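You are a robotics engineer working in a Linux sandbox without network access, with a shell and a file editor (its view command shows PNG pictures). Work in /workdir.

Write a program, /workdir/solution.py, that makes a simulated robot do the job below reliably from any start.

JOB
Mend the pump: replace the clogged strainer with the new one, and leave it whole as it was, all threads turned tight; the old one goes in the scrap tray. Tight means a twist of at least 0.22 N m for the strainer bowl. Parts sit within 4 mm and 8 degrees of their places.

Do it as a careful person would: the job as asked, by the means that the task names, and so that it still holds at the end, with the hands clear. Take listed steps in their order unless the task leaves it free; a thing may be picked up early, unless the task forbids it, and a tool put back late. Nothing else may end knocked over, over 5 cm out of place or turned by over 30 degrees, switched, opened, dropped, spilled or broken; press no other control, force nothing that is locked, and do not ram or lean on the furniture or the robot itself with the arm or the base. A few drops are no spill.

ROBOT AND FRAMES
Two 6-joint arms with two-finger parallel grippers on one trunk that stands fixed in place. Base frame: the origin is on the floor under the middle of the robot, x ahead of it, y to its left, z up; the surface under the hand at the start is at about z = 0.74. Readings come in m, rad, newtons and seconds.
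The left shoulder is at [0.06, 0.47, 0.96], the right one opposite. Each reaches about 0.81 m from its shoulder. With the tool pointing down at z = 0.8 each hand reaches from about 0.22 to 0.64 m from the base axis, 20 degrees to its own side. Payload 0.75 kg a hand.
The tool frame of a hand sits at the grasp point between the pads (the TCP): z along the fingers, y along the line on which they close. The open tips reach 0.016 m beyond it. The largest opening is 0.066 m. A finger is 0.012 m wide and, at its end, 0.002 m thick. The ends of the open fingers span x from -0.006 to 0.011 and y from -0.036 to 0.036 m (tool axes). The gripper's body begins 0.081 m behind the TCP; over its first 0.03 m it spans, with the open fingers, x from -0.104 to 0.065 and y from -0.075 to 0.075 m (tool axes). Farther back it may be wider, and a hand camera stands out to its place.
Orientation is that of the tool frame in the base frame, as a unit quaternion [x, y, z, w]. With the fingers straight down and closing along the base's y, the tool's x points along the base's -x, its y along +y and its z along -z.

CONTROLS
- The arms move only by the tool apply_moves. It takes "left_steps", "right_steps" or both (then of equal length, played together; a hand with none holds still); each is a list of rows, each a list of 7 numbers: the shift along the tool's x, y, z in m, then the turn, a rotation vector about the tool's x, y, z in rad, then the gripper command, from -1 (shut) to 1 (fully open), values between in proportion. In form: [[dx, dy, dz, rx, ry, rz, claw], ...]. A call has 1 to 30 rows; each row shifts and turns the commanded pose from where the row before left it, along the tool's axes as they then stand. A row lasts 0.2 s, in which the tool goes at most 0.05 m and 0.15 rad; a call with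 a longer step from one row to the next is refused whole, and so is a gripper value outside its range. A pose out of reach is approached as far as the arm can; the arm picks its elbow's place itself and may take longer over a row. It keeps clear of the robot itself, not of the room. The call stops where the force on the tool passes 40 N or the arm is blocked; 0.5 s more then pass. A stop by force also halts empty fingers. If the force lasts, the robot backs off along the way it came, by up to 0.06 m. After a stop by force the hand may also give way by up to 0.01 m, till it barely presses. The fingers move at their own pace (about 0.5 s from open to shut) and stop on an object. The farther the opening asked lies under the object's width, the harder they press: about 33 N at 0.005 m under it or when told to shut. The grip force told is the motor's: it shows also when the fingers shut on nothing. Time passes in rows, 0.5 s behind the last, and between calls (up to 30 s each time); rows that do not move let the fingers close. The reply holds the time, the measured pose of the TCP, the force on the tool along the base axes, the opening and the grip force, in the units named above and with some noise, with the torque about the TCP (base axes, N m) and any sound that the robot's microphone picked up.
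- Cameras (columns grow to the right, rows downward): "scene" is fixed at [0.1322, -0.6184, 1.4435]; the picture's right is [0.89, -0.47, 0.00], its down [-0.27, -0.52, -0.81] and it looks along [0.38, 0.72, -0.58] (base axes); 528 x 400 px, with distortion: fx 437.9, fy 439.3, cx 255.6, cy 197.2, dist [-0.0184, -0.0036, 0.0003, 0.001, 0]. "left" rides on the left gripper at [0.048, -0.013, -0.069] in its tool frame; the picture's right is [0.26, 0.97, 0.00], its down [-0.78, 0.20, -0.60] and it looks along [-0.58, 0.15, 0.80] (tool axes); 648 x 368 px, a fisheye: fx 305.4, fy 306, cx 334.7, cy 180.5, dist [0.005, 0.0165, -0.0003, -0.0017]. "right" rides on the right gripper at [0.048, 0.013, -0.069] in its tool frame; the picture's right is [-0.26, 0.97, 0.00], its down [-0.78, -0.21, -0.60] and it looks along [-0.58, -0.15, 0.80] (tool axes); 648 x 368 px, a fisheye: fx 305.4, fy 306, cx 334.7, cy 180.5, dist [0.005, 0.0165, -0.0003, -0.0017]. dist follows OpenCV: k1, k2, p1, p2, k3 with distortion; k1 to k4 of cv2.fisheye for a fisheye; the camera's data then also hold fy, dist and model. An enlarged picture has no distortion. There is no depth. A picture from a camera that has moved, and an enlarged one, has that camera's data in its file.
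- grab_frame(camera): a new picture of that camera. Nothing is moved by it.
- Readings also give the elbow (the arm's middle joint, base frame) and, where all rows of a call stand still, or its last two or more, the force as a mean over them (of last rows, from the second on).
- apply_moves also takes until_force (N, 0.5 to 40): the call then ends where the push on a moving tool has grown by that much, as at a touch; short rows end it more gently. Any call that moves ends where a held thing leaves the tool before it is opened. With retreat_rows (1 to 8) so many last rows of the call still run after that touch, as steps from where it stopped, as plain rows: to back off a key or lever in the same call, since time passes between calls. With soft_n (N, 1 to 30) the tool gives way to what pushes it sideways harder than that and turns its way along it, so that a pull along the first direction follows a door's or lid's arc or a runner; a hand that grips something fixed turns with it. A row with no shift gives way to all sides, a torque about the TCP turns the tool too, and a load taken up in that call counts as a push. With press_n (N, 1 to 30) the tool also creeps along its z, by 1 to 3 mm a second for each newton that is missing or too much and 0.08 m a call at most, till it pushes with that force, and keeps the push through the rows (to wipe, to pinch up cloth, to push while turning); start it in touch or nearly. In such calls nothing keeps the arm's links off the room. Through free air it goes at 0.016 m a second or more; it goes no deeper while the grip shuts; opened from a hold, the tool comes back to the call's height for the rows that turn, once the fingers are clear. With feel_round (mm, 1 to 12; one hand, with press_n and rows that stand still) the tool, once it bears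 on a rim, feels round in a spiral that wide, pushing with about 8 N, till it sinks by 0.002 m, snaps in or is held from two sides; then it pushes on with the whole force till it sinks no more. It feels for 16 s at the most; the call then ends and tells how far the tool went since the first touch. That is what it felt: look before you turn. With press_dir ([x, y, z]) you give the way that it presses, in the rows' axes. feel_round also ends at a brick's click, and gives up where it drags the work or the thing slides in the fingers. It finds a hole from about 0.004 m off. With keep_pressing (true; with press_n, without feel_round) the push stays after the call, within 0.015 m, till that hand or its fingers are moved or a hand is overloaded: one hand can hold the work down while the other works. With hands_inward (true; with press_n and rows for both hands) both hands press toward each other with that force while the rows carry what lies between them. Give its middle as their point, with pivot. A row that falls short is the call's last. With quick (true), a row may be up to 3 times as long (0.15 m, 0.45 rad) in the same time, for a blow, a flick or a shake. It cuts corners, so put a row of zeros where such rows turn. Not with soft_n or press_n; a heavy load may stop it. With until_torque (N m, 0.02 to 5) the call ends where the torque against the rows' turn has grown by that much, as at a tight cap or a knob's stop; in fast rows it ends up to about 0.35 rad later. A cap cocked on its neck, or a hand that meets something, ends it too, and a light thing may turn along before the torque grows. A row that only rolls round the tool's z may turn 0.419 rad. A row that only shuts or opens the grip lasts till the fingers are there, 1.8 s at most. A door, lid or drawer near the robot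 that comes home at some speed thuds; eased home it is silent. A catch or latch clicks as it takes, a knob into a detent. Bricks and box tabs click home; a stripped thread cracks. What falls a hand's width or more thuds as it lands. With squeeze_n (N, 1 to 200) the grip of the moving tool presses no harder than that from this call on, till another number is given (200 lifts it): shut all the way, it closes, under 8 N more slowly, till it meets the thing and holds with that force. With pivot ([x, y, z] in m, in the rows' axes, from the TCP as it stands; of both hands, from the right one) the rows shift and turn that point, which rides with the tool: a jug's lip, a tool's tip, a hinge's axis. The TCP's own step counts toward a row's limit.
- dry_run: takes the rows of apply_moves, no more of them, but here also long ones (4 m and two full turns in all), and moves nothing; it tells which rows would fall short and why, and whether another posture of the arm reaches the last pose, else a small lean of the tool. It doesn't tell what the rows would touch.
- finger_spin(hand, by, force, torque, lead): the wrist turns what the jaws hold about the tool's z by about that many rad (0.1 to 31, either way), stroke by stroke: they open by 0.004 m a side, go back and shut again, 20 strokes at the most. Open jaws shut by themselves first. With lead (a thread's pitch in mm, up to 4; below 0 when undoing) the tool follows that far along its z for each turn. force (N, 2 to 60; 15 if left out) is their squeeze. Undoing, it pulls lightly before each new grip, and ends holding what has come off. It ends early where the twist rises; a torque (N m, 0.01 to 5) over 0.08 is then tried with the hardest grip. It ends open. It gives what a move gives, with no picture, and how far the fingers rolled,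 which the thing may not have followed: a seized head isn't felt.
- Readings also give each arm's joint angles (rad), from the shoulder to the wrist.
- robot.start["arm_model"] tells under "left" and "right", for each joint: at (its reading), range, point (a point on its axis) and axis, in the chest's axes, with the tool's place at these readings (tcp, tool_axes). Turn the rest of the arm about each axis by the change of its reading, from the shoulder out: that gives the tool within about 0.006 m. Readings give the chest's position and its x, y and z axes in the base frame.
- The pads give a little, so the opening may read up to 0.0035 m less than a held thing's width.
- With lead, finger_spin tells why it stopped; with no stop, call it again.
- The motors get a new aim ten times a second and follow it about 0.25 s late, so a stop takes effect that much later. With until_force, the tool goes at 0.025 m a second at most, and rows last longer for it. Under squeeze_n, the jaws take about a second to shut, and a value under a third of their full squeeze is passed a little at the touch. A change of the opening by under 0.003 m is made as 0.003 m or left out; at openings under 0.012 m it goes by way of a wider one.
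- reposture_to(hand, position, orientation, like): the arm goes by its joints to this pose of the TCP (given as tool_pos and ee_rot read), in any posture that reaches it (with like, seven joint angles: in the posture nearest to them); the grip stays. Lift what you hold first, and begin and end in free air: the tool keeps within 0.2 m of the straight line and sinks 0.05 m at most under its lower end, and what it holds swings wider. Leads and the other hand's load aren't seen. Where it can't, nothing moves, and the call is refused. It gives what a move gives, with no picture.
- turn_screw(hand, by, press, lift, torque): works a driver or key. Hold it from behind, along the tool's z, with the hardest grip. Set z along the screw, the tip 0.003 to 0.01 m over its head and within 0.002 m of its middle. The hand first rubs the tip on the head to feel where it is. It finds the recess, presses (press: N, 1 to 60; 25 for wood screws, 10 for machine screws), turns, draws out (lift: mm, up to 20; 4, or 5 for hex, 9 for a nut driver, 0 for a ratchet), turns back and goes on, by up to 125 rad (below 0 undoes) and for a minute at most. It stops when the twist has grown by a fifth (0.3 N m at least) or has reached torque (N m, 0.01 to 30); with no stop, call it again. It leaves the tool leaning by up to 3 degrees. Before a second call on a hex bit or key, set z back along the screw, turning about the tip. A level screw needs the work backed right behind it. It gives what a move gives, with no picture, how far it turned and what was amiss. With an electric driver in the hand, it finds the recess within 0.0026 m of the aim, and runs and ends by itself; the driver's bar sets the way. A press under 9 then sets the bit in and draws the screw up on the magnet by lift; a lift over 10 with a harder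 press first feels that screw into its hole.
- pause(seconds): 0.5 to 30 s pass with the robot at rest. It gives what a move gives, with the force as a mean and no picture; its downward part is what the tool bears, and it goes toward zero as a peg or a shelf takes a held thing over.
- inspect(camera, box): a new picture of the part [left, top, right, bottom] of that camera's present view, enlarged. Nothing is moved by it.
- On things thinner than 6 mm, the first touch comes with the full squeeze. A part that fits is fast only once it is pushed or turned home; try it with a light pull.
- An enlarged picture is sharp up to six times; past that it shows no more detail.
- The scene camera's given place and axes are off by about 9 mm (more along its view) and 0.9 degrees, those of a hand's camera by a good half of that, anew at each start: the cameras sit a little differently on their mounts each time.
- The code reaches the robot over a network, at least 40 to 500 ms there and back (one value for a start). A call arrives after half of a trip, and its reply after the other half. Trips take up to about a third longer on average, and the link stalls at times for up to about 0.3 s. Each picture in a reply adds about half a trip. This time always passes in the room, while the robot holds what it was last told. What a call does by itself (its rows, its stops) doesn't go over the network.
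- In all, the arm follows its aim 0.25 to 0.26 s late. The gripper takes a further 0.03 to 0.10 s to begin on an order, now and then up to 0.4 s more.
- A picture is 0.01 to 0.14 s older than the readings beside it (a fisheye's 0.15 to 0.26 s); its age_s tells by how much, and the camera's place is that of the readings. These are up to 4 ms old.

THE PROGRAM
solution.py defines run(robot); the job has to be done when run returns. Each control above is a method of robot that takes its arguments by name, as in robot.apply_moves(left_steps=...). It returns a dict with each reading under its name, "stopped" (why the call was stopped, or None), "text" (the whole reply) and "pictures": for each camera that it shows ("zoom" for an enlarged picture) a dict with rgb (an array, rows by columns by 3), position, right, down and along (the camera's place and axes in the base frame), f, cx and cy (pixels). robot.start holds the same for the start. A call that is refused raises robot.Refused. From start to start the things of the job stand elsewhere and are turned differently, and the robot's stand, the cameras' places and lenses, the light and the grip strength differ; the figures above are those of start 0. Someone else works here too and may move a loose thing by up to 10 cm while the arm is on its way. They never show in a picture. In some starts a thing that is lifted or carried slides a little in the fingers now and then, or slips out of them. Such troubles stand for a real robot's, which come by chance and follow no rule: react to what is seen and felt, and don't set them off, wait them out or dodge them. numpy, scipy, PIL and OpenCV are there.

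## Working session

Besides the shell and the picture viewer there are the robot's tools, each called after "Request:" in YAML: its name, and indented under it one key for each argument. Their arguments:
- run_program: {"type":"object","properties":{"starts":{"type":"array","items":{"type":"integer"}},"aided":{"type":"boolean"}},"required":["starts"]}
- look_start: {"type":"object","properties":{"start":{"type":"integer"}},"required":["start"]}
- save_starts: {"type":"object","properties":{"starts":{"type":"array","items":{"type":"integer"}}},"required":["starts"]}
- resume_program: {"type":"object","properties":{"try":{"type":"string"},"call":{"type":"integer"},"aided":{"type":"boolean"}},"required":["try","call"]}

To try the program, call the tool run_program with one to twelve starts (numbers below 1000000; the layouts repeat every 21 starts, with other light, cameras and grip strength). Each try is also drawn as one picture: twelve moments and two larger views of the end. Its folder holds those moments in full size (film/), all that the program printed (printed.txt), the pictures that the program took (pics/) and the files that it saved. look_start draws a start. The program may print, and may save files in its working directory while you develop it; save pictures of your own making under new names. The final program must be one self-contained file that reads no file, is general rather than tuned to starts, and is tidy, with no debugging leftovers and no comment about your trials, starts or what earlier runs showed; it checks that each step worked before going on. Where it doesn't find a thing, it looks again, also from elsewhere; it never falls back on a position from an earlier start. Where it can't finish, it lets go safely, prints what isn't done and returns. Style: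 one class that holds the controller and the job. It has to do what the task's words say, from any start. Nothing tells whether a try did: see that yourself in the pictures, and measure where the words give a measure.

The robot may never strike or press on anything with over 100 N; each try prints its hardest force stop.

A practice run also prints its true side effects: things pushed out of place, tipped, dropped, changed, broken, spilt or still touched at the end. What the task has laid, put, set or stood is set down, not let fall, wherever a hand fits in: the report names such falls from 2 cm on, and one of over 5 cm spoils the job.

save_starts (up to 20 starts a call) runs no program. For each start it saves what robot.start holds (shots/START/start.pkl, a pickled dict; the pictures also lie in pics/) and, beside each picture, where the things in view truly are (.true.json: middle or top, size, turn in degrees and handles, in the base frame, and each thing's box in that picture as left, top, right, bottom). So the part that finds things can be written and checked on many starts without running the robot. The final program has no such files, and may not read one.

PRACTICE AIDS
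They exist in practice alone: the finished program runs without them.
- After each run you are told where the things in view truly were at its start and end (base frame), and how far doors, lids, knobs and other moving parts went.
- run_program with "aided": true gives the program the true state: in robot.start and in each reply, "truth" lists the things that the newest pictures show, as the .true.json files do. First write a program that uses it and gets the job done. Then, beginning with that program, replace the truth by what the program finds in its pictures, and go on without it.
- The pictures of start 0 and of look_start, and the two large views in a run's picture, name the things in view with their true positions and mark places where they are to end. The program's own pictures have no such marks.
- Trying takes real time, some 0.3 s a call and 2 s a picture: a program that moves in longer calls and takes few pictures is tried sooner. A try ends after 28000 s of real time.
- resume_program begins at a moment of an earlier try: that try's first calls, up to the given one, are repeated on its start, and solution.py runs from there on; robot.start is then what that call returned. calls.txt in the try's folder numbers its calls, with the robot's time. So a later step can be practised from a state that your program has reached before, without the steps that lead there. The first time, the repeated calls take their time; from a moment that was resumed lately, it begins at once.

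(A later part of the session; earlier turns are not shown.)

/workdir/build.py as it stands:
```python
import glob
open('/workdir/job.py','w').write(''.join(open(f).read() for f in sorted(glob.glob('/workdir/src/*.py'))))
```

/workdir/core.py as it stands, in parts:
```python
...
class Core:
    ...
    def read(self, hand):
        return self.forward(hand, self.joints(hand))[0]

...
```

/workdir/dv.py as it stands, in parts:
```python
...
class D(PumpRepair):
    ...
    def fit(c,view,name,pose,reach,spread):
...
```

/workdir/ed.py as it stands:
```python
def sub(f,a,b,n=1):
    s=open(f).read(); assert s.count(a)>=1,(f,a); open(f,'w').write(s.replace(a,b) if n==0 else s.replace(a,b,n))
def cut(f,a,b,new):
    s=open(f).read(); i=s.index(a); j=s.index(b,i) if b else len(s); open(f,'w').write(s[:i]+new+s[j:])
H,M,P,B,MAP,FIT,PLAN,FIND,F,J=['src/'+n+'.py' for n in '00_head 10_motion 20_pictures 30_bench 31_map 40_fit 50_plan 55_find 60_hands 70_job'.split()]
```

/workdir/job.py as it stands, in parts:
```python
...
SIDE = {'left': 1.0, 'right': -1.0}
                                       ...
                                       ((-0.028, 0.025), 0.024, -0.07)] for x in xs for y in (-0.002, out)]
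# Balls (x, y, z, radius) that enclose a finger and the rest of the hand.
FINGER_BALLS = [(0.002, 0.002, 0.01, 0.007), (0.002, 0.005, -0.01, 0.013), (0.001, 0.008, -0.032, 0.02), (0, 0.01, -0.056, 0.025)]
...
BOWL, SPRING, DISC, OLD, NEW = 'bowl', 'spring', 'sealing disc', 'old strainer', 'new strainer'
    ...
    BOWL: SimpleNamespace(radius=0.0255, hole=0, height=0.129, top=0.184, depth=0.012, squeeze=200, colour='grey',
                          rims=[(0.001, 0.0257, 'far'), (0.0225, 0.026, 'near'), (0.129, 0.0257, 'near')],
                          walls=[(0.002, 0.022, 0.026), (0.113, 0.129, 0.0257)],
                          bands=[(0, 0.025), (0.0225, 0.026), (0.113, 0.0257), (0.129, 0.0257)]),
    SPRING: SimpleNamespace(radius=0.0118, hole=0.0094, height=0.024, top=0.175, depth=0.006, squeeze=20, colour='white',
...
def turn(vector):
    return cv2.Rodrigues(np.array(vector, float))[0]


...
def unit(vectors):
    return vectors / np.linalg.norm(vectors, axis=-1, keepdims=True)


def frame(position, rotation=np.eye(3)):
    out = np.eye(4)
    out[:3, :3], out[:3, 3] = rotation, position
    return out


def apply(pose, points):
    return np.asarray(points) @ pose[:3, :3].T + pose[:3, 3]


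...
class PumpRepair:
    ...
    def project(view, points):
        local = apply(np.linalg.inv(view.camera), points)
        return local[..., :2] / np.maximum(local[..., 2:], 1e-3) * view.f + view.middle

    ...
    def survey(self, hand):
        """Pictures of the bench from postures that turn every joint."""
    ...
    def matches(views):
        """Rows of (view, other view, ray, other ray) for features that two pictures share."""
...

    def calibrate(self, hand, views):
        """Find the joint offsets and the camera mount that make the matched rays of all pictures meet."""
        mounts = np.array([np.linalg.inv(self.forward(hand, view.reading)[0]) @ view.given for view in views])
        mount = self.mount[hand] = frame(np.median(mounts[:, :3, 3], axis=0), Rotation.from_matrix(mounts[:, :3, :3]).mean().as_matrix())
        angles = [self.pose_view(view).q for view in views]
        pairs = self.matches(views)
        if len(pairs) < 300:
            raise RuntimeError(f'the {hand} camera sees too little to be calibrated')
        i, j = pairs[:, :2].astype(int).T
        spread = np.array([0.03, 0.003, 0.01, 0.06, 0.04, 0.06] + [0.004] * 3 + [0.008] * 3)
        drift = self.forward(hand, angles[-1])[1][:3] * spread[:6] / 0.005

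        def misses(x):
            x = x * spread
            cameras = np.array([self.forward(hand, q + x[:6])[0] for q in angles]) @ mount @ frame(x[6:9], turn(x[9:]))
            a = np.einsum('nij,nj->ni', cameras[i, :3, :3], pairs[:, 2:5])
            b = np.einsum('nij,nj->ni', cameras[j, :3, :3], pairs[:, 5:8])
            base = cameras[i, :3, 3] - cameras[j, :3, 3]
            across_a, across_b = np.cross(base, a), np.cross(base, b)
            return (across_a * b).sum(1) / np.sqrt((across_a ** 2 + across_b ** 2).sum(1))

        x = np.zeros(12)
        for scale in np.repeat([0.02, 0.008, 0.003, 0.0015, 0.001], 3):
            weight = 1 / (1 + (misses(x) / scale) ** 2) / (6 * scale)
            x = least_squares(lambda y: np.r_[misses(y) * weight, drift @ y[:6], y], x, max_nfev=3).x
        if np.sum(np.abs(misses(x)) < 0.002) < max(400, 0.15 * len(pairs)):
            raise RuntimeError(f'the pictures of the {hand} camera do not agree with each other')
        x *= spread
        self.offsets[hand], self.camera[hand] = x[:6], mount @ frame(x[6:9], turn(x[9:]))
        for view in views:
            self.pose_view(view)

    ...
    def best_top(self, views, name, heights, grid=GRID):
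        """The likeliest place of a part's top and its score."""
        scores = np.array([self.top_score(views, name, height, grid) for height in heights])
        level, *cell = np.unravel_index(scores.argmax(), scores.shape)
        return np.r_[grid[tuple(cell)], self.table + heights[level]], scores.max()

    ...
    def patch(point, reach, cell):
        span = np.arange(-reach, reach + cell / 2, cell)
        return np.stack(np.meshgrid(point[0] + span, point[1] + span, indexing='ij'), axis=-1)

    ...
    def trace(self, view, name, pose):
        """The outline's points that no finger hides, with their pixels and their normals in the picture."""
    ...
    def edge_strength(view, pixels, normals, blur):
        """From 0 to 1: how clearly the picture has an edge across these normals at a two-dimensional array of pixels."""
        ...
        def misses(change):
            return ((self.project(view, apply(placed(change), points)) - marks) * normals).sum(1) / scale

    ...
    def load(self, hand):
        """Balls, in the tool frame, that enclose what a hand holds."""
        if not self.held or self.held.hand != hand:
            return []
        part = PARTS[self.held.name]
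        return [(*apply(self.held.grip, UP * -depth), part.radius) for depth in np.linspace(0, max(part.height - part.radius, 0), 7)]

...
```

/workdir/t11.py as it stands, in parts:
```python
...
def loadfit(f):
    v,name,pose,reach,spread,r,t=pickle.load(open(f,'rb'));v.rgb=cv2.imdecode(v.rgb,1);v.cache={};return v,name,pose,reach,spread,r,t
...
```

View /workdir/pics/a.png

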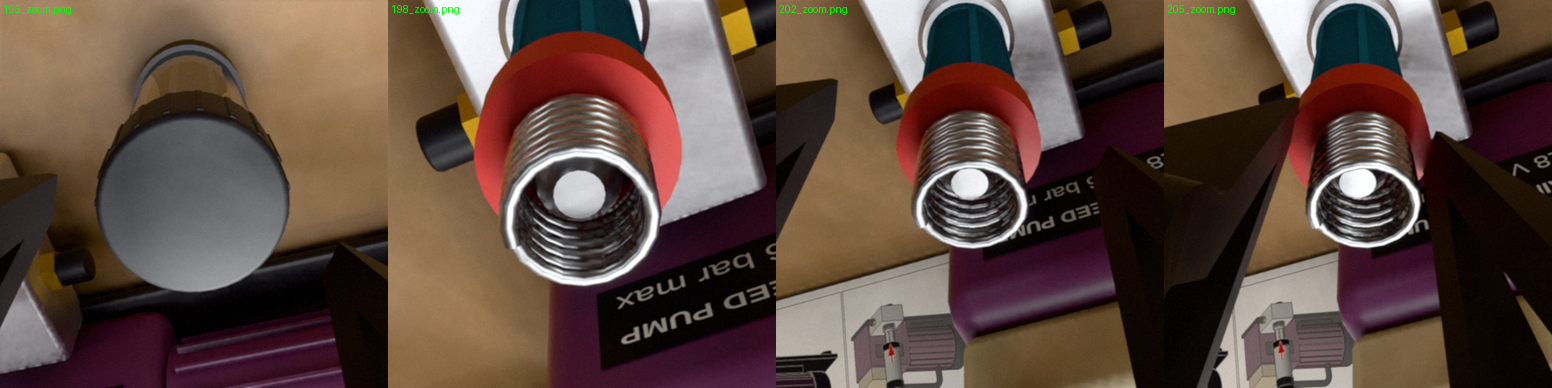

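```bash
cd /workdir && cat > t17.py <<'E'
from dv import *
import glob
def loadsurvey(d):
    start,vs,off,cam,mount,truth=pickle.load(open(d+'/survey.pkl','rb'))
    for v in vs: v.rgb=cv2.imdecode(v.rgb,1)
    class R: pass
    r=R();r.start=start
    c=PumpRepair(r);c.offsets,c.camera,c.mount=off,cam,mount
    return c,vs,truth
if __name__=='__main__':
  rows=[]
  for d in ['runs/032_start15','runs/028_start5','runs/032_start13']:
    c,vs,truth=loadsurvey(d);ims=[]
    for h in SIDE:
        own=[v for v in vs if v.hand==h];v=own[0]
        st=np.array([v.rgb for v in own]);m=np.sort(st.max(-1),0)[-3]
        print(d,h,v.rgb.shape,v.f,v.middle,[v.width for v in own][:3],m.min(),np.percentile(m,[10,20,30,50]))
        for s in (-1,1):
            u=c.project(v,apply(v.tool,[0,s*0.034,0.016])).astype(int)
            im=np.pad(m,60)[u[1]+20:u[1]+120,u[0]+10:u[0]+110]
            im=cv2.resize((255*(im/255)**0.6).astype(np.uint8),(300,300),interpolation=cv2.INTER_CUBIC);cv2.circle(im,(150,120),3,255,-1);ims.append(im)
    rows.append(np.hstack(ims))
  cv2.imwrite('pics/a.png',np.vstack(rows))
E
python3 t17.py
```

```text
runs/032_start15 left (648, 648, 3) 307.3 [347.3 316.9] [0.0659, 0.0659, 0.0659] 0 [ 14.  23.  93. 159.]
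runs/032_start15 right (648, 648, 3) 307.3 [347.3 316.9] [0.0659, 0.0659, 0.0659] 2 [ 21.  53. 141. 161.]
runs/028_start5 left (648, 648, 3) 307.3 [347.3 316.9] [0.0661, 0.0661, 0.0661] 7 [ 31.  53. 165. 179.]
runs/028_start5 right (648, 648, 3) 307.3 [347.3 316.9] [0.0661, 0.0661, 0.0661] 0 [ 24.  35. 161. 182.]
runs/032_start13 left (648, 648, 3) 307.3 [347.3 316.9] [0.066, 0.066, 0.066] 2 [ 24.  40. 162. 172.]
runs/032_start13 right (648, 648, 3) 307.3 [347.3 316.9] [0.066, 0.066, 0.066] 0 [ 23.  45. 168. 195.]
```

View /workdir/pics/a.png

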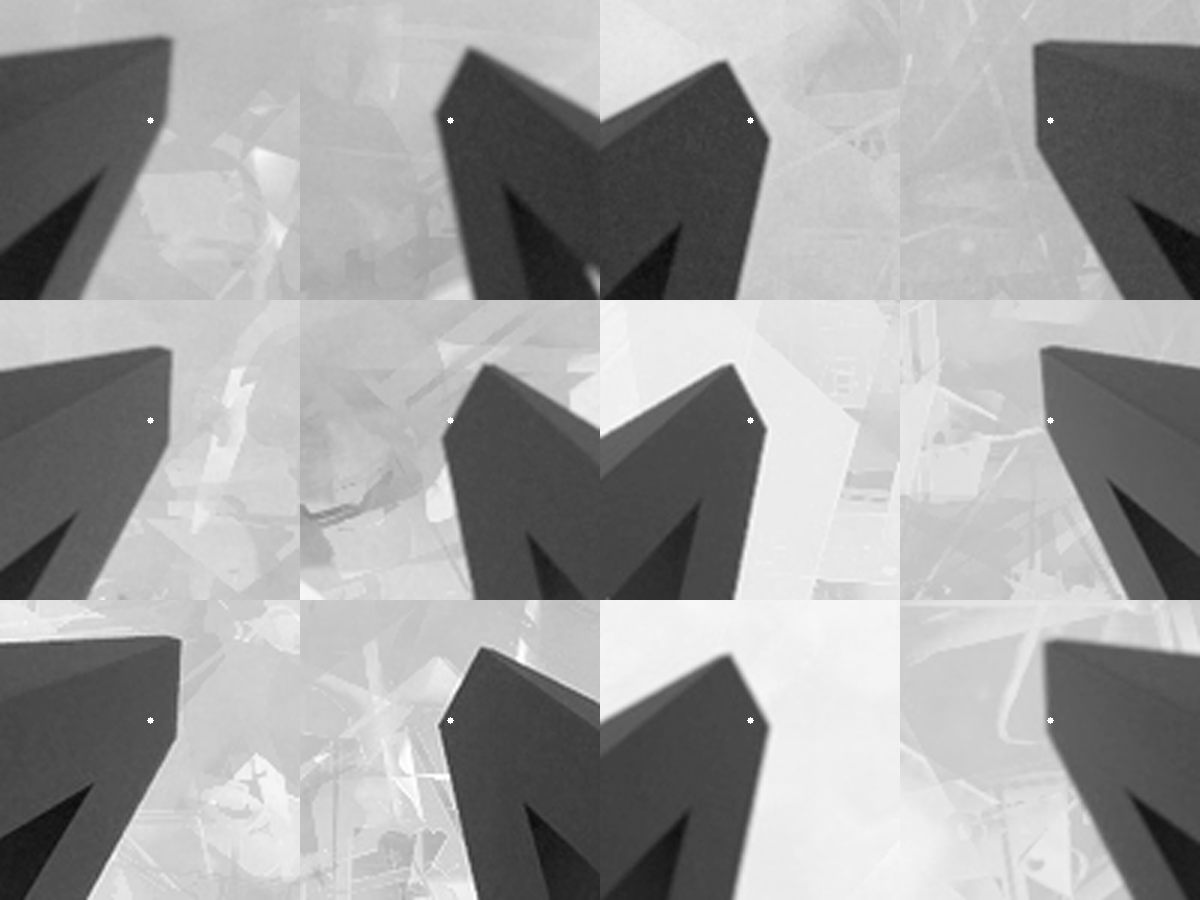

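```bash
cd /workdir && cat > t18.py <<'E'
from t17 import *
import re
def tips(c,own):
    v=own[0];light=np.sort([x.rgb.max(-1) for x in own],axis=0)[-3].astype(np.float32)
    rays=[]
    for s in (-1,1):
        u=c.project(v,apply(v.tool,[0.005,s*0.034,0.016]))
        crop=cv2.resize(cv2.getRectSubPix(light,(70,70),tuple(u)),None,fx=4,fy=4,interpolation=cv2.INTER_CUBIC)
        dark=(crop<(np.percentile(crop,15)+np.percentile(crop,70))/2).astype(np.uint8)
        lab=cv2.connectedComponents(dark)[1];dark=lab==1+np.bincount(lab.ravel())[1:].argmax()
        pts=np.argwhere(dark)[:,::-1]
        sc=pts@[-s*0.6,-1]
        p=(pts[sc>=sc.max()-1.5].mean(0)-139.5)/4+u
        rays.append(unit(np.r_[(p-v.middle)/v.f,1]))
    return np.array(rays)
out=[]
for d in sorted(glob.glob('runs/0[23][278]_start*')):
  if not glob.glob(d+'/survey.pkl') or not glob.glob(d+'/log.txt'): continue
  c,vs,truth=loadsurvey(d);log=open(d+'/log.txt').read()
  for h in SIDE:
    own=[v for v in vs if v.hand==h];r=tips(c,own);cam=c.camera[h];w=np.mean([v.width for v in own])
    def res(x): return (unit(apply(np.linalg.inv(cam),[x+[0,-w/2,0],x+[0,w/2,0]]))-r).ravel()*1e2
    s=least_squares(res,[0.008,0,0.016],x_scale=1e-3)
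    print(d[5:],h[0],'tip',(s.x*1e3).round(1),'res',np.abs(s.fun).max().round(2),'cam',(cam[:3,3]*1e3).round(1),'cam by tips',((cam[:3,3]-s.x+[0.0075,0,0.016])*1e3).round(1));out.append(s.x)
print(np.mean(out,0)*1e3,np.std(out,0)*1e3)
E
python3 t18.py
```

```text
028_start10 l tip [ 8.6 -0.7 16.5] res 0.19 cam [ 46.4 -18.2 -67.5] cam by tips [ 45.3 -17.5 -68. ]
028_start10 r tip [ 8.3 -1.5 17.8] res 0.16 cam [ 42.6  10.9 -69.7] cam by tips [ 41.9  12.3 -71.6]
028_start11 l tip [ 8.9  1.3 16.2] res 0.05 cam [ 52.2  -9.4 -71.5] cam by tips [ 50.9 -10.7 -71.7]
028_start11 r tip [ 9.2  1.1 16. ] res 0.32 cam [ 44.3   8.9 -69.2] cam by tips [ 42.7   7.8 -69.2]
028_start12 l tip [ 8.8  1.3 16.1] res 0.26 cam [ 42.9 -14.2 -66.6] cam by tips [ 41.6 -15.5 -66.7]
028_start12 r tip [ 9.5  0.6 15.5] res 0.18 cam [ 49.9  16.9 -63.5] cam by tips [ 47.9  16.3 -63. ]
028_start5 l tip [ 8.2  0.3 15.4] res 0.21 cam [ 49.1 -11.5 -62.8] cam by tips [ 48.4 -11.8 -62.1]
028_start5 r tip [ 9.2  0.6 15.4] res 0.29 cam [ 55.   15.8 -79.7] cam by tips [ 53.4  15.2 -79.1]
028_start6 l tip [ 8.6  0.7 15.2] res 0.05 cam [ 45.9  -3.3 -67.8] cam by tips [ 44.8  -4.  -67. ]
028_start6 r tip [ 9.3  1.3 16.2] res 0.19 cam [ 47.5  10.1 -65.6] cam by tips [ 45.7   8.8 -65.7]
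028_start7 l tip [ 8.1  1.6 15.6] res 0.27 cam [ 49.7 -15.  -66.4] cam by tips [ 49.1 -16.6 -66. ]
028_start7 r tip [ 8.8  1.  15.9] res 0.12 cam [ 52.1  13.4 -66.4] cam by tips [ 50.7  12.4 -66.2]
028_start8 l tip [ 9.1 -0.8 15.1] res 0.09 cam [ 51.9 -13.6 -68.9] cam by tips [ 50.3 -12.8 -68. ]
028_start8 r tip [ 9.  -1.1 16.9] res 0.12 cam [ 45.3  13.7 -66.6] cam by tips [ 43.8  14.8 -67.5]
028_start9 l tip [ 9.3 -1.4 18.4] res 0.16 cam [ 57.6 -14.4 -75.4] cam by tips [ 55.8 -13.  -77.8]
028_start9 r tip [ 7.7 -0.4 15.7] res 0.07 cam [ 43.1  10.8 -62.6] cam by tips [ 42.9  11.1 -62.3]
032_start13 l tip [ 8.3  0.6 17.5] res 0.05 cam [ 43.7 -11.4 -66.6] cam by tips [ 42.9 -12.  -68.1]
032_start13 r tip [ 8.7  0.8 15.9] res 0.02 cam [ 48.1  13.9 -68.3] cam by tips [ 46.9  13.2 -68.2]
032_start14 l tip [ 9.6 -0.3 16.4] res 0.59 cam [ 55.1 -15.4 -78.9] cam by tips [ 53.  -15.1 -79.3]
032_start14 r tip [ 8.7 -1.2 15.8] res 0.08 cam [ 45.8  10.4 -58.1] cam by tips [ 44.7  11.6 -57.9]
032_start15 l tip [ 9.1 -0.4 18. ] res 0.13 cam [ 52.6 -15.9 -76.8] cam by tips [ 51.  -15.5 -78.8]
032_start15 r tip [ 7.5 -0.1 15.8] res 0.3 cam [ 41.7  11.  -64.9] cam by tips [ 41.6  11.1 -64.7]
032_start7 l tip [ 8.2  1.4 15.5] res 0.27 cam [ 49.7 -15.2 -66.5] cam by tips [ 49.  -16.6 -66. ]
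032_start7 r tip [ 8.4  1.  14.8] res 0.13 cam [ 51.8  13.4 -67.4] cam by tips [ 50.8  12.4 -66.2]
[ 8.71  0.23 16.14] [0.52 0.95 0.93]
```

```bash
cd /workdir && grep -v "^  cal\|^    tw" runs/032_start7/log.txt | cut -c1-150 | grep -A9 "slide_on bowl" | head -12;  grep -v "^  cal\|^    tw" runs/032_start13/log.txt | cut -c1-150 | tail -12; cat t11.py | head -20; python3 - <<'E'
from t11 import *
ims=[]
for f in ['032_start13/fit43','032_start13/fit44','032_start13/fit45','032_start7/fit41']:
    try:
        v,name,pose,reach,spread,r,t=pickle.load(open('runs/'+f+'.pkl','rb'))
    except Exception as e: print(e);continue
    v.rgb=cv2.imdecode(v.rgb,1);c=PumpRepair.__new__(PumpRepair);im=v.rgb[...,::-1].copy()
    for p in c.trace(v,name,r[0])[1]: cv2.circle(im,tuple(np.round(p).astype(int)),1,(0,255,0),-1)
    ims.append(im[:480,80:560])
cv2.imwrite('pics/a.png',np.hstack(ims))
E
```

```text
[351] t=845 slide_on bowl
    fit#38 bowl q=0.72 c=0.97 d=[ 0.9  1.4 -0.3] [-0.6 -0. ] true[ 8.8  1.1 -0.8] tilt 1
    fit#39 bowl q=0.48 c=0.97 d=[2.4 2.5 4.6] [-0.4 -0. ] true[10.6  0.8 -8.9] tilt 1
    fit#40 bowl q=0.23 c=0.97 d=[1.3 1.8 7. ] [-4.1 -0.3] true[10.2  0.1 -0.9] tilt 1
    fit#41 bowl q=0.36 c=0.97 d=[0.  1.9 5.6] [ 4.7 -0. ] true[ 7.7  2.9 -2. ] tilt 1
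      move err [ 1.17 -0.51  8.18] F=[8.9, -7.7, 14.0]
      move err [ 0.78 -0.82  9.02] F=[-1.2, 2.2, 5.2]
    fit#42 bowl q=0.74 c=0.97 d=[ 0.3 -0.2  1.2] [2.9 0.1] true[ 8.2 -0.9  0.2] tilt 2
    fit#43 bowl q=0.47 c=0.97 d=[-0.7 -0.7 -0. ] [1.6 0. ] true[  7.1  -0.5 -14. ] tilt 2
    fit#44 bowl q=0.28 c=0.97 d=[-0.1  1.4  9. ] [-2.9 -0.2] true[10.1 -0.5  0.9] tilt 2
--
[367] t=876 slide_on bowl
Trying again: the bowl did not go home on the rod.
[493] t=1225 back_off 
[494] t=1228 refit bowl
[494] t=1228 slide_on bowl
    fit#45 bowl q=0.96 c=0.97 d=[-0.1  1.1 -0. ] [0.3 0.3] true[ 1.6  0.7 -2.8] tilt 0
    fit#46 bowl q=0.98 c=0.97 d=[ 0.3  1.1 -0.3] [0.4 0.1] true[ 0.7  1.2 -2.5] tilt 0
    fit#47 bowl q=0.91 c=0.97 d=[ 0.4 -0.5  0.2] [0. 0.] true[ 1.1  0.6 -2.4] tilt 0
[520] t=1274 tighten bowl
    fit#48 bowl q=0.93 c=0.97 d=[ 0.1 -0.2  0.3] [0. 0.] true[ 0.9  1.  -2.4] tilt 0
    fit#49 bowl q=0.87 c=0.97 d=[ 0.5 -0.3  0. ] [0. 0.] true[ 1.2  0.5 -2.8] tilt 0
The bowl was turned with 0.55 N m and stands 0.0 mm over its seat.
END []
import sys,glob,pickle
from dv import *
def loadfit(f):
    v,name,pose,reach,spread,r,t=pickle.load(open(f,'rb'));v.rgb=cv2.imdecode(v.rgb,1);v.cache={};return v,name,pose,reach,spread,r,t
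c=PumpRepair.__new__(PumpRepair)
if __name__=='__main__':
  fits=[(f,loadfit(f)) for f in sorted(glob.glob('runs/027_start*/fit*.pkl'))]
  def err(p,t): return (p[:3,3]-np.r_[t['centre'][:2],t['foot_top_z'][1]])*1e3
  ref=[(f.split('/')[1],x[5][0][:3,3],err(x[5][0],x[6]),x[0].hand) for f,x in fits if x[1] in(DISC,OLD,NEW) and x[5][1]>0.6]
  def rel(f,v,p,t):
    R=[r for r in ref if r[0]==f.split('/')[1] and r[3]==v.hand];w=np.array([np.exp(-np.linalg.norm(r[1]-p[:3,3])/0.03) for r in R]);return err(p,t)-w@np.array([r[2] for r in R])/w.sum()
  for rims in ([(0.001,0.0252,'far'),(0.022,0.0255,'near'),(0.129,0.026,'near')],[(0.001,0.0256,'far'),(0.022,0.0259,'near'),(0.129,0.026,'near')],[(0.001,0.0256,'far'),(0.023,0.0259,'near'),(0.129,0.0255,'near')],[(0.001,0.0257,'far'),(0.022,0.026,'near'),(0.129,0.025,'near')]):
    PARTS[BOWL].rims=rims;PARTS[BOWL].walls[0]=(0.002,0.022,rims[1][1]);PARTS[BOWL].walls[1]=(0.113,0.129,rims[2][1]);o={0:[],1:[]}
    for f,(v,name,pose,reach,spread,r,t) in fits:
        if name==BOWL:
            p,q,_=c.fit(v,name,pose,reach,spread);e=rel(f,v,p,t);e[:3]=v.tool[:3,:3].T@e;o[int(reach[4]>0)].append([*e,q])
    print(rims);[print('  ',k,np.mean(x,0),np.std(x,0)) for k,x in o.items()]
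  o={0:[],1:[]}
  for f,(v,name,pose,reach,spread,r,t) in fits:
    if name==SPRING:
```

View /workdir/pics/a.png

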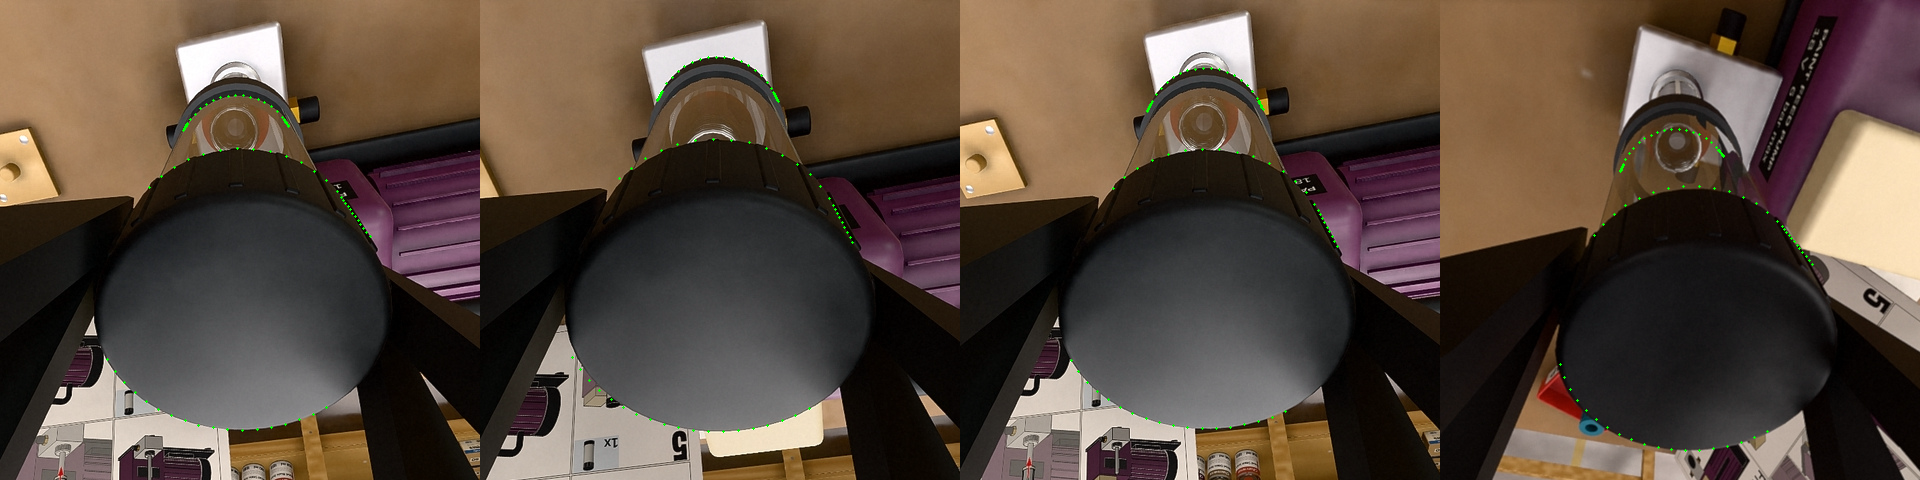

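```bash
cd /workdir && cat > t19.py <<'E'
from t11 import *
fits=[(f,loadfit(f)) for f in sorted(glob.glob('runs/0[23][28]_start*/fit*.pkl')) if pickle.load(open(f,'rb'))[1]==BOWL]
good=[x for f,x in fits if x[5][1]>0.85 and '13/fit43' not in f]
print(len(fits),len(good))
D_=np.arange(0.095,0.133,0.001);R_=np.arange(0.019,0.028,0.0005)
for sel,tag in (([x for x in good if x[3][4]>0],'held'),([x for x in good if x[3][4]==0],'hover')):
  acc=np.zeros((len(D_),len(R_)))
  for v,name,pose,reach,spread,r,t in sel:
    p=r[0];eye=apply(np.linalg.inv(p),v.camera[:3,3]);a=np.arctan2(eye[1],eye[0])+np.linspace(-0.9,0.9,15)
    for i,d in enumerate(D_):
        P=lambda a:c.project(v,apply(p,np.dstack(np.broadcast_arrays(R_[:,None]*np.cos(a),R_[:,None]*np.sin(a),-d))))
        px=P(a);n=unit(P(a+0.01)-px)[...,::-1]*[-1,1]
        acc[i]+=c.edge_strength(v,px,n,1.0).mean(1)/len(sel)
  print(tag,len(sel));print('     ',' '.join(f'{r*1e3:4.1f}' for r in R_))
  for d,row in list(zip(D_,acc))[::2]: print(f'{d*1e3:5.0f}',' '.join(f'{int(x*100):4d}' for x in row))
E
python3 t19.py
```

```text
118 84
held 31
      19.0 19.5 20.0 20.5 21.0 21.5 22.0 22.5 23.0 23.5 24.0 24.5 25.0 25.5 26.0 26.5 27.0 27.5
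   95   11   12   15   18   20   20   19   19   31   46   55   54   50   51   50   49   45   46
   97   13   14   17   20   22   22   19   21   37   53   59   53   50   50   50   46   47   49
   99   14   16   18   22   25   22   18   24   45   61   58   51   48   50   45   47   51   53
  101   14   16   21   25   25   19   15   32   60   65   53   50   51   46   43   50   58   53
  103   15   18   23   27   22   15   17   49   70   59   48   52   51   39   43   60   62   52
  105   16   21   27   26   17   11   30   66   71   48   49   59   46   31   52   67   60   47
  107   18   25   31   22   11   15   54   76   63   39   59   61   30   33   64   69   55   45
  109   23   31   29   13    9   36   71   74   41   49   67   51   16   52   71   64   49   48
  111   27   32   19    8   21   59   75   58   34   64   66   27   27   67   69   52   50   53
  113   32   25   10   13   45   70   67   40   52   70   51   13   51   71   58   49   58   56
  115   28   14   11   34   60   69   52   44   65   64   29   28   63   67   43   56   65   56
  117   18   12   25   51   65   59   44   56   65   48   25   46   67   53   45   67   69   52
  119   14   19   41   58   61   49   51   60   57   35   36   56   61   36   57   76   70   44
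  121   18   33   51   58   53   49   56   57   46   36   46   58   51   35   71   81   66   33
  123   28   45   54   54   50   52   57   50   40   42   52   54   37   53   81   83   56   24
  125   39   49   53   51   51   55   53   44   41   47   51   47   29   72   87   80   41   19
  127   45   50   51   49   53   54   48   43   44   49   47   37   46   84   88   71   26   18
  129   48   51   49   50   53   50   44   44   47   47   42   33   69   88   86   53   20   17
  131   48   49   49   51   51   47   44   46   47   43   36   48   81   89   77   37   19   17
  133   48   49   50   50   49   45   44   46   44   39   38   65   86   85   62   29   18   15
hover 53
      19.0 19.5 20.0 20.5 21.0 21.5 22.0 22.5 23.0 23.5 24.0 24.5 25.0 25.5 26.0 26.5 27.0 27.5
   95   19   18   17   15   12   10    6    7   22   39   42   34   34   39   38   36   41   47
   97   19   17   17   14   12    8    5    8   31   45   37   33   38   39   34   37   49   50
   99   18   18   15   14   10    5    4   14   40   46   31   36   42   35   30   43   55   48
  101   19   16   15   13    8    4    4   25   48   37   28   45   43   26   30   54   57   43
  103   17   13   16   11    5    3    6   40   48   28   34   52   35   18   38   64   53   40
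  105   14   14   16    7    4    4   18   49   39   21   46   54   22   17   54   66   46   41
  107   13   16   13    4    3    5   37   48   27   26   58   47    9   25   68   60   42   46
  109   13   16    8    4    4   17   46   40   19   43   62   29    6   44   70   49   46   51
  111   14   14    4    3    5   34   45   27   22   58   57   12   12   62   63   44   53   53
  113   15    8    3    3   19   40   38   20   37   63   40    6   29   68   49   49   61   51
  115   13    5    3    7   31   40   28   23   52   59   23    9   49   63   39   59   64   45
  117   10    4    4   21   36   34   23   35   60   46   14   22   58   51   42   70   63   37
  119    7    4   11   30   35   27   26   47   57   31   14   38   59   36   56   77   56   28
  121    5    6   21   33   30   25   34   53   47   23   22   47   51   32   71   78   45   22
  123    6   14   28   31   26   28   42   51   36   22   34   50   39   44   82   73   32   20
  125    9   22   30   28   25   35   46   45   30   27   41   46   31   63   86   63   24   19
  127   16   27   28   26   29   40   44   38   28   33   43   39   31   79   84   48   21   18
  129   22   27   27   26   34   42   40   34   32   38   40   33   49   85   77   33   20   17
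  131   25   26   26   30   38   41   37   33   35   39   36   31   68   85   64   26   19   17
  133   25   26   27   33   39   39   35   35   37   37   33   41   77   81   49   23   18   16
```

```bash
cd /workdir && cat > t20.py <<'E'
from t11 import *
fits=[(f,loadfit(f)) for f in sorted(glob.glob('runs/0[23][28]_start*/fit*.pkl')) if pickle.load(open(f,'rb'))[1]==BOWL]
fits=[(f,x) for f,x in fits if x[3][4]>0 and x[5][1]>0.65]
base=PARTS[BOWL].rims[:3];rng=np.random.default_rng(0);res={}
for tag,extra in (('old',[]),('inner',[(0.107,0.0224,'near')]),('three',[(0.107,0.0224,'near'),(0.107,0.0245,'near'),(0.107,0.0263,'near')])):
    PARTS[BOWL].rims=base+extra;rng=np.random.default_rng(0);o=[]
    for f,(v,name,pose,reach,spread,r,t) in fits:
        ft=[]
        for k in range(4):
            g=pose@frame(rng.normal(0,0.001,3)*[1,0.5,1]*(k>0),turn([0,rng.normal(0,0.025)*(k>0),0]))
            p,q,_=c.fit(v,name,g,reach,spread);ft.append(np.r_[apply(np.linalg.inv(v.tool)@p,[0,0,-0.129])[0]*1e3,q])
        o.append(ft)
    o=np.array(o);res[tag]=o
    print(tag,'q',o[...,1].mean().round(2),'spread>1mm:',[(f[5:-4],x[:,0].round(1).tolist(),x[:,1].round(2).tolist()) for (f,_),x in zip(fits,o) if np.ptp(x[:,0])>1.0][:9])
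print(len(fits),np.median(res['inner'][...,0]-res['old'][...,0]),np.median(res['three'][...,0]-res['old'][...,0]))
E
python3 t20.py
```

```text
old q 0.88 spread>1mm: [('028_start11/fit28', [0.4, -1.9, 0.4, 0.4], [0.95, 0.9, 0.88, 0.95]), ('028_start12/fit32', [0.8, -6.7, -0.2, -6.9], [0.75, 0.99, 0.75, 0.94]), ('028_start8/fit01', [-2.8, -2.8, -12.2, -11.6], [0.81, 0.69, 0.74, 0.65]), ('032_start13/fit43', [-5.8, -5.9, -8.6, -5.8], [0.96, 0.95, 0.87, 0.96]), ('032_start13/fit44', [-6.3, -3.5, 3.1, -3.5], [0.86, 0.98, 0.89, 0.99]), ('032_start7/fit38', [-1.8, -1.1, 0.0, 0.1], [0.72, 0.66, 0.72, 0.73]), ('032_start7/fit42', [4.4, 4.4, 2.2, 2.2], [0.73, 0.75, 0.76, 0.68]), ('032_start7/fit49', [-4.4, -4.8, -18.4, -7.7], [0.65, 0.61, 0.66, 0.57])]
inner q 0.87 spread>1mm: [('028_start12/fit32', [-0.2, 0.7, -0.3, -0.3], [0.81, 0.78, 0.81, 0.83]), ('032_start7/fit42', [4.4, 4.4, 3.2, 2.2], [0.74, 0.78, 0.63, 0.73]), ('032_start7/fit49', [-4.4, -4.7, -12.5, -7.7], [0.63, 0.56, 0.4, 0.49])]
three q 0.85 spread>1mm: [('028_start8/fit30', [0.7, 0.7, 0.7, 2.3], [0.95, 0.93, 0.97, 0.53]), ('032_start13/fit46', [4.3, 4.4, 6.8, 4.3], [0.96, 0.96, 0.63, 0.96]), ('032_start7/fit49', [-4.4, -4.7, -7.6, -7.3], [0.6, 0.55, 0.53, 0.46]), ('032_start7/fit50', [6.0, 7.0, 6.3, 6.8], [0.69, 0.59, 0.62, 0.57])]
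47 0.049039147721189114 0.028890410382173326
```

```bash
cd /workdir && python3 - <<'E'
from ed import *
sub(H,"""rims=[(0.001, 0.0257, 'far'), (0.0225, 0.026, 'near'), (0.129, 0.0257, 'near')],
                          walls=[(0.002, 0.022, 0.026), (0.113, 0.129, 0.0257)],
                          bands=[(0, 0.025), (0.0225, 0.026), (0.113, 0.0257), (0.129, 0.0257)]),""",
"""rims=[(0.001, 0.0257, 'far'), (0.0225, 0.026, 'near'), (0.107, 0.0224, 'near'), (0.129, 0.0257, 'near')],
                          walls=[(0.002, 0.022, 0.026), (0.113, 0.129, 0.0257)],
                          bands=[(0, 0.025), (0.0225, 0.026), (0.113, 0.0257), (0.129, 0.0257)]),""")
sub(H,"# Balls (x, y, z, radius) that enclose a finger","""# The corners of the open fingertips that stand out in a hand's pictures.
TIPS = np.array([(0.0087, -0.033, 0.016), (0.0087, 0.033, 0.016)])
# Balls (x, y, z, radius) that enclose a finger""")
sub(P,"    def calibrate(self, hand, views):\n        \"\"\"Find the joint offsets and the camera mount that make the matched rays of all pictures meet.\"\"\"",
'''    def tip_rays(self, views):
        """The rays from a hand's camera to the corners of its fingertips, which stay dark in all its pictures."""
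        light, view, rays = np.sort([view.rgb.max(-1) for view in views], axis=0)[-3], views[0], []
        for tip in TIPS:
            middle = self.project(view, apply(view.tool, tip))
            crop = cv2.resize(cv2.getRectSubPix(light, (110, 110), tuple(middle)), None, fx=4, fy=4, interpolation=cv2.INTER_CUBIC)
            labels = cv2.connectedComponents(cv2.threshold(crop, 0, 1, cv2.THRESH_BINARY_INV | cv2.THRESH_OTSU)[1])[1]
            pixels = np.argwhere(labels == 1 + np.bincount(labels.ravel(), minlength=2)[1:].argmax())[:, ::-1]
            outward = pixels @ [-0.6 * np.sign(tip[1]), -1]
            corner = middle + (pixels[outward >= outward.max() - 1.5].mean(0) - 219.5) / 4
            rays.append(unit(np.r_[(corner - view.middle) / view.f, 1]))
        return np.array(rays)

    def calibrate(self, hand, views):
        """Find the joint offsets and the camera mount that make the matched rays of all pictures meet and fit the fingertips."""''')
sub(P,"pairs = self.matches(views)\n","pairs, rays = self.matches(views), self.tip_rays(views)\n")
sub(P,"        x = np.zeros(12)\n","""        def tip_misses(x):
            x = x * spread
            return (unit(apply(np.linalg.inv(mount @ frame(x[6:9], turn(x[9:]))), TIPS)) - rays).ravel() / 0.001

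        x = np.zeros(12)
""")
sub(P,"np.r_[misses(y) * weight, drift @ y[:6], y]","np.r_[misses(y) * weight, tip_misses(y), drift @ y[:6], y]")
E
python3 build.py; cat > t21.py <<'E'
from t17 import *
for d in sorted(glob.glob('runs/0[23][278]_start*')):
  if not glob.glob(d+'/survey.pkl') or not glob.glob(d+'/log.txt'): continue
  c,vs,truth=loadsurvey(d);old=dict(c.camera);oo=dict(c.offsets)
  def errs():
    o=[]
    for h in SIDE:
        own=[v for v in vs if v.hand==h]
        for n in (BOWL,NEW):
            t=truth[TRUE[n]];p=np.r_[t['centre'][:2],t['foot_top_z'][1]]
            top,s=c.best_top(own,n,p[2]-0.74+np.arange(-0.012,0.0121,0.002),c.patch(p,0.05,0.001));o.append(f'{s:.2f} z{(top-p)[2]*1e3:.0f}')
    return ' '.join(o)
  e0=errs()
  c.offsets={h:np.zeros(6) for h in SIDE};c.camera=dict(c.mount)
  for h in SIDE:
    own=[v for v in vs if v.hand==h]
    c.calibrate(h,own);cam=c.camera[h];r=c.tip_rays(own)
    print(d[5:],h[0],(cam[:3,3]*1e3).round(1),'was',(old[h][:3,3]*1e3).round(1),'doff',np.degrees(c.offsets[h]-oo[h]).round(1),'res',(np.abs(unit(apply(np.linalg.inv(cam),TIPS))-r).max()*100).round(2))
  print('      ',e0,'->',errs())
E
timeout 570 python3 t21.py
```

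```text
028_start10 l [ 46.4 -17.5 -67.9] was [ 46.4 -18.2 -67.5] doff [ 0.   0.   0.  -0.   0.  -0.3] res 0.06
028_start10 r [ 42.9  12.6 -71.5] was [ 42.6  10.9 -69.7] doff [-0.   0.   0.   0.   0.  -0.2] res 0.05
       0.69 z-2 0.88 z0 0.00 z-12 0.73 z-10 -> 0.69 z-2 0.89 z0 0.00 z-12 0.74 z-2
028_start11 l [ 52.1 -10.7 -71.7] was [ 52.2  -9.4 -71.5] doff [-0.   0.   0.   0.  -0.   0.1] res 0.03
028_start11 r [ 43.9   8.1 -69.3] was [ 44.3   8.9 -69.2] doff [ 0.  -0.   0.  -0.   0.  -0.6] res 0.07
       0.20 z-6 0.19 z8 0.53 z-4 0.86 z0 -> 0.21 z-6 0.19 z10 0.54 z-4 0.86 z0
028_start12 l [ 42.7 -15.9 -66.6] was [ 42.9 -14.2 -66.6] doff [-0.  -0.   0.1  0.  -0.1 -0.4] res 0.06
028_start12 r [ 49.1  16.6 -63.1] was [ 49.9  16.9 -63.5] doff [ 0.  -0.   0.  -0.   0.  -0.3] res 0.15
       0.75 z0 0.80 z2 0.00 z-12 0.79 z0 -> 0.74 z0 0.80 z-2 0.00 z-12 0.79 z-2
028_start5 l [ 49.5 -12.1 -62. ] was [ 49.1 -11.5 -62.8] doff [-0.  -0.   0.   0.  -0.  -0.3] res 0.07
028_start5 r [ 54.6  15.6 -79.2] was [ 55.   15.8 -79.7] doff [ 0.  -0.   0.  -0.   0.  -0.6] res 0.08
       0.74 z0 0.86 z0 0.00 z-12 0.72 z4 -> 0.74 z-2 0.87 z0 0.00 z-12 0.72 z4
028_start6 l [ 46.1  -4.1 -66.9] was [ 45.9  -3.3 -67.8] doff [-0.  -0.   0.1  0.  -0.1 -0.1] res 0.04
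028_start6 r [ 47.    8.9 -65.9] was [ 47.5  10.1 -65.6] doff [ 0.   0.   0.  -0.   0.1 -0.3] res 0.08
       0.74 z0 0.88 z4 0.00 z-12 0.89 z0 -> 0.74 z-2 0.88 z2 0.00 z-12 0.89 z0
028_start7 l [ 50.1 -17.1 -65.9] was [ 49.7 -15.  -66.4] doff [-0.  -0.  -0.   0.1 -0.  -0.5] res 0.05
028_start7 r [ 52.   12.3 -66.3] was [ 52.1  13.4 -66.4] doff [ 0.  -0.  -0.  -0.   0.   0.1] res 0.05
       0.72 z-2 0.90 z0 0.00 z-12 0.74 z2 -> 0.73 z-2 0.90 z0 0.00 z-12 0.74 z6
028_start8 l [ 51.6 -12.7 -68. ] was [ 51.9 -13.6 -68.9] doff [ 0.  -0.   0.1 -0.  -0.   0.2] res 0.05
028_start8 r [ 44.9  15.  -67.5] was [ 45.3  13.7 -66.6] doff [-0.   0.  -0.   0.  -0.  -0.2] res 0.05
       0.72 z2 0.90 z2 0.24 z12 0.61 z6 -> 0.72 z0 0.90 z2 0.23 z12 0.61 z4
028_start9 l [ 56.9 -13.1 -77.9] was [ 57.6 -14.4 -75.4] doff [ 0.   0.  -0.1 -0.   0.1 -0.3] res 0.04
028_start9 r [ 43.9  11.3 -62.1] was [ 43.1  10.8 -62.6] doff [-0.  -0.   0.   0.  -0.  -0.1] res 0.08
       0.72 z-4 0.78 z2 0.00 z-12 0.82 z4 -> 0.72 z-2 0.78 z2 0.00 z-12 0.82 z2
032_start13 l [ 44.  -12.  -68.1] was [ 43.7 -11.4 -66.6] doff [-0.   0.  -0.1  0.   0.   0.1] res 0.06
032_start13 r [ 48.1  13.1 -68.3] was [ 48.1  13.9 -68.3] doff [ 0.   0.  -0.  -0.   0.  -0.1] res 0.05
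       0.64 z-6 0.89 z-4 0.00 z-12 0.81 z-2 -> 0.64 z-4 0.89 z-2 0.00 z-12 0.81 z-4
032_start14 l [ 53.7 -15.9 -79. ] was [ 55.1 -15.4 -78.9] doff [-0.  -0.  -0.   0.  -0.  -1.1] res 0.06
032_start14 r [ 45.8  11.8 -57.7] was [ 45.8  10.4 -58.1] doff [-0.  -0.  -0.   0.  -0.  -0.1] res 0.04
       0.75 z-2 0.88 z0 0.18 z12 0.79 z0 -> 0.74 z-2 0.88 z0 0.18 z12 0.79 z0
032_start15 l [ 52.  -15.5 -79. ] was [ 52.6 -15.9 -76.8] doff [ 0.   0.  -0.1 -0.   0.1 -0.2] res 0.07
032_start15 r [ 42.7  11.5 -64.7] was [ 41.7  11.  -64.9] doff [-0.  -0.   0.   0.  -0.  -0.5] res 0.07
       0.71 z-8 0.75 z-4 0.10 z12 0.86 z2 -> 0.71 z-6 0.76 z-2 0.11 z12 0.86 z0
032_start7 l [ 50.  -17.2 -65.9] was [ 49.7 -15.2 -66.5] doff [-0.  -0.  -0.   0.1 -0.  -0.4] res 0.03
032_start7 r [ 52.1  12.2 -66.1] was [ 51.8  13.4 -67.4] doff [ 0.  -0.   0.  -0.  -0.   0.2] res 0.04
       0.73 z-2 0.90 z0 0.00 z-12 0.75 z4 -> 0.72 z-2 0.90 z-2 0.00 z-12 0.74 z6
```

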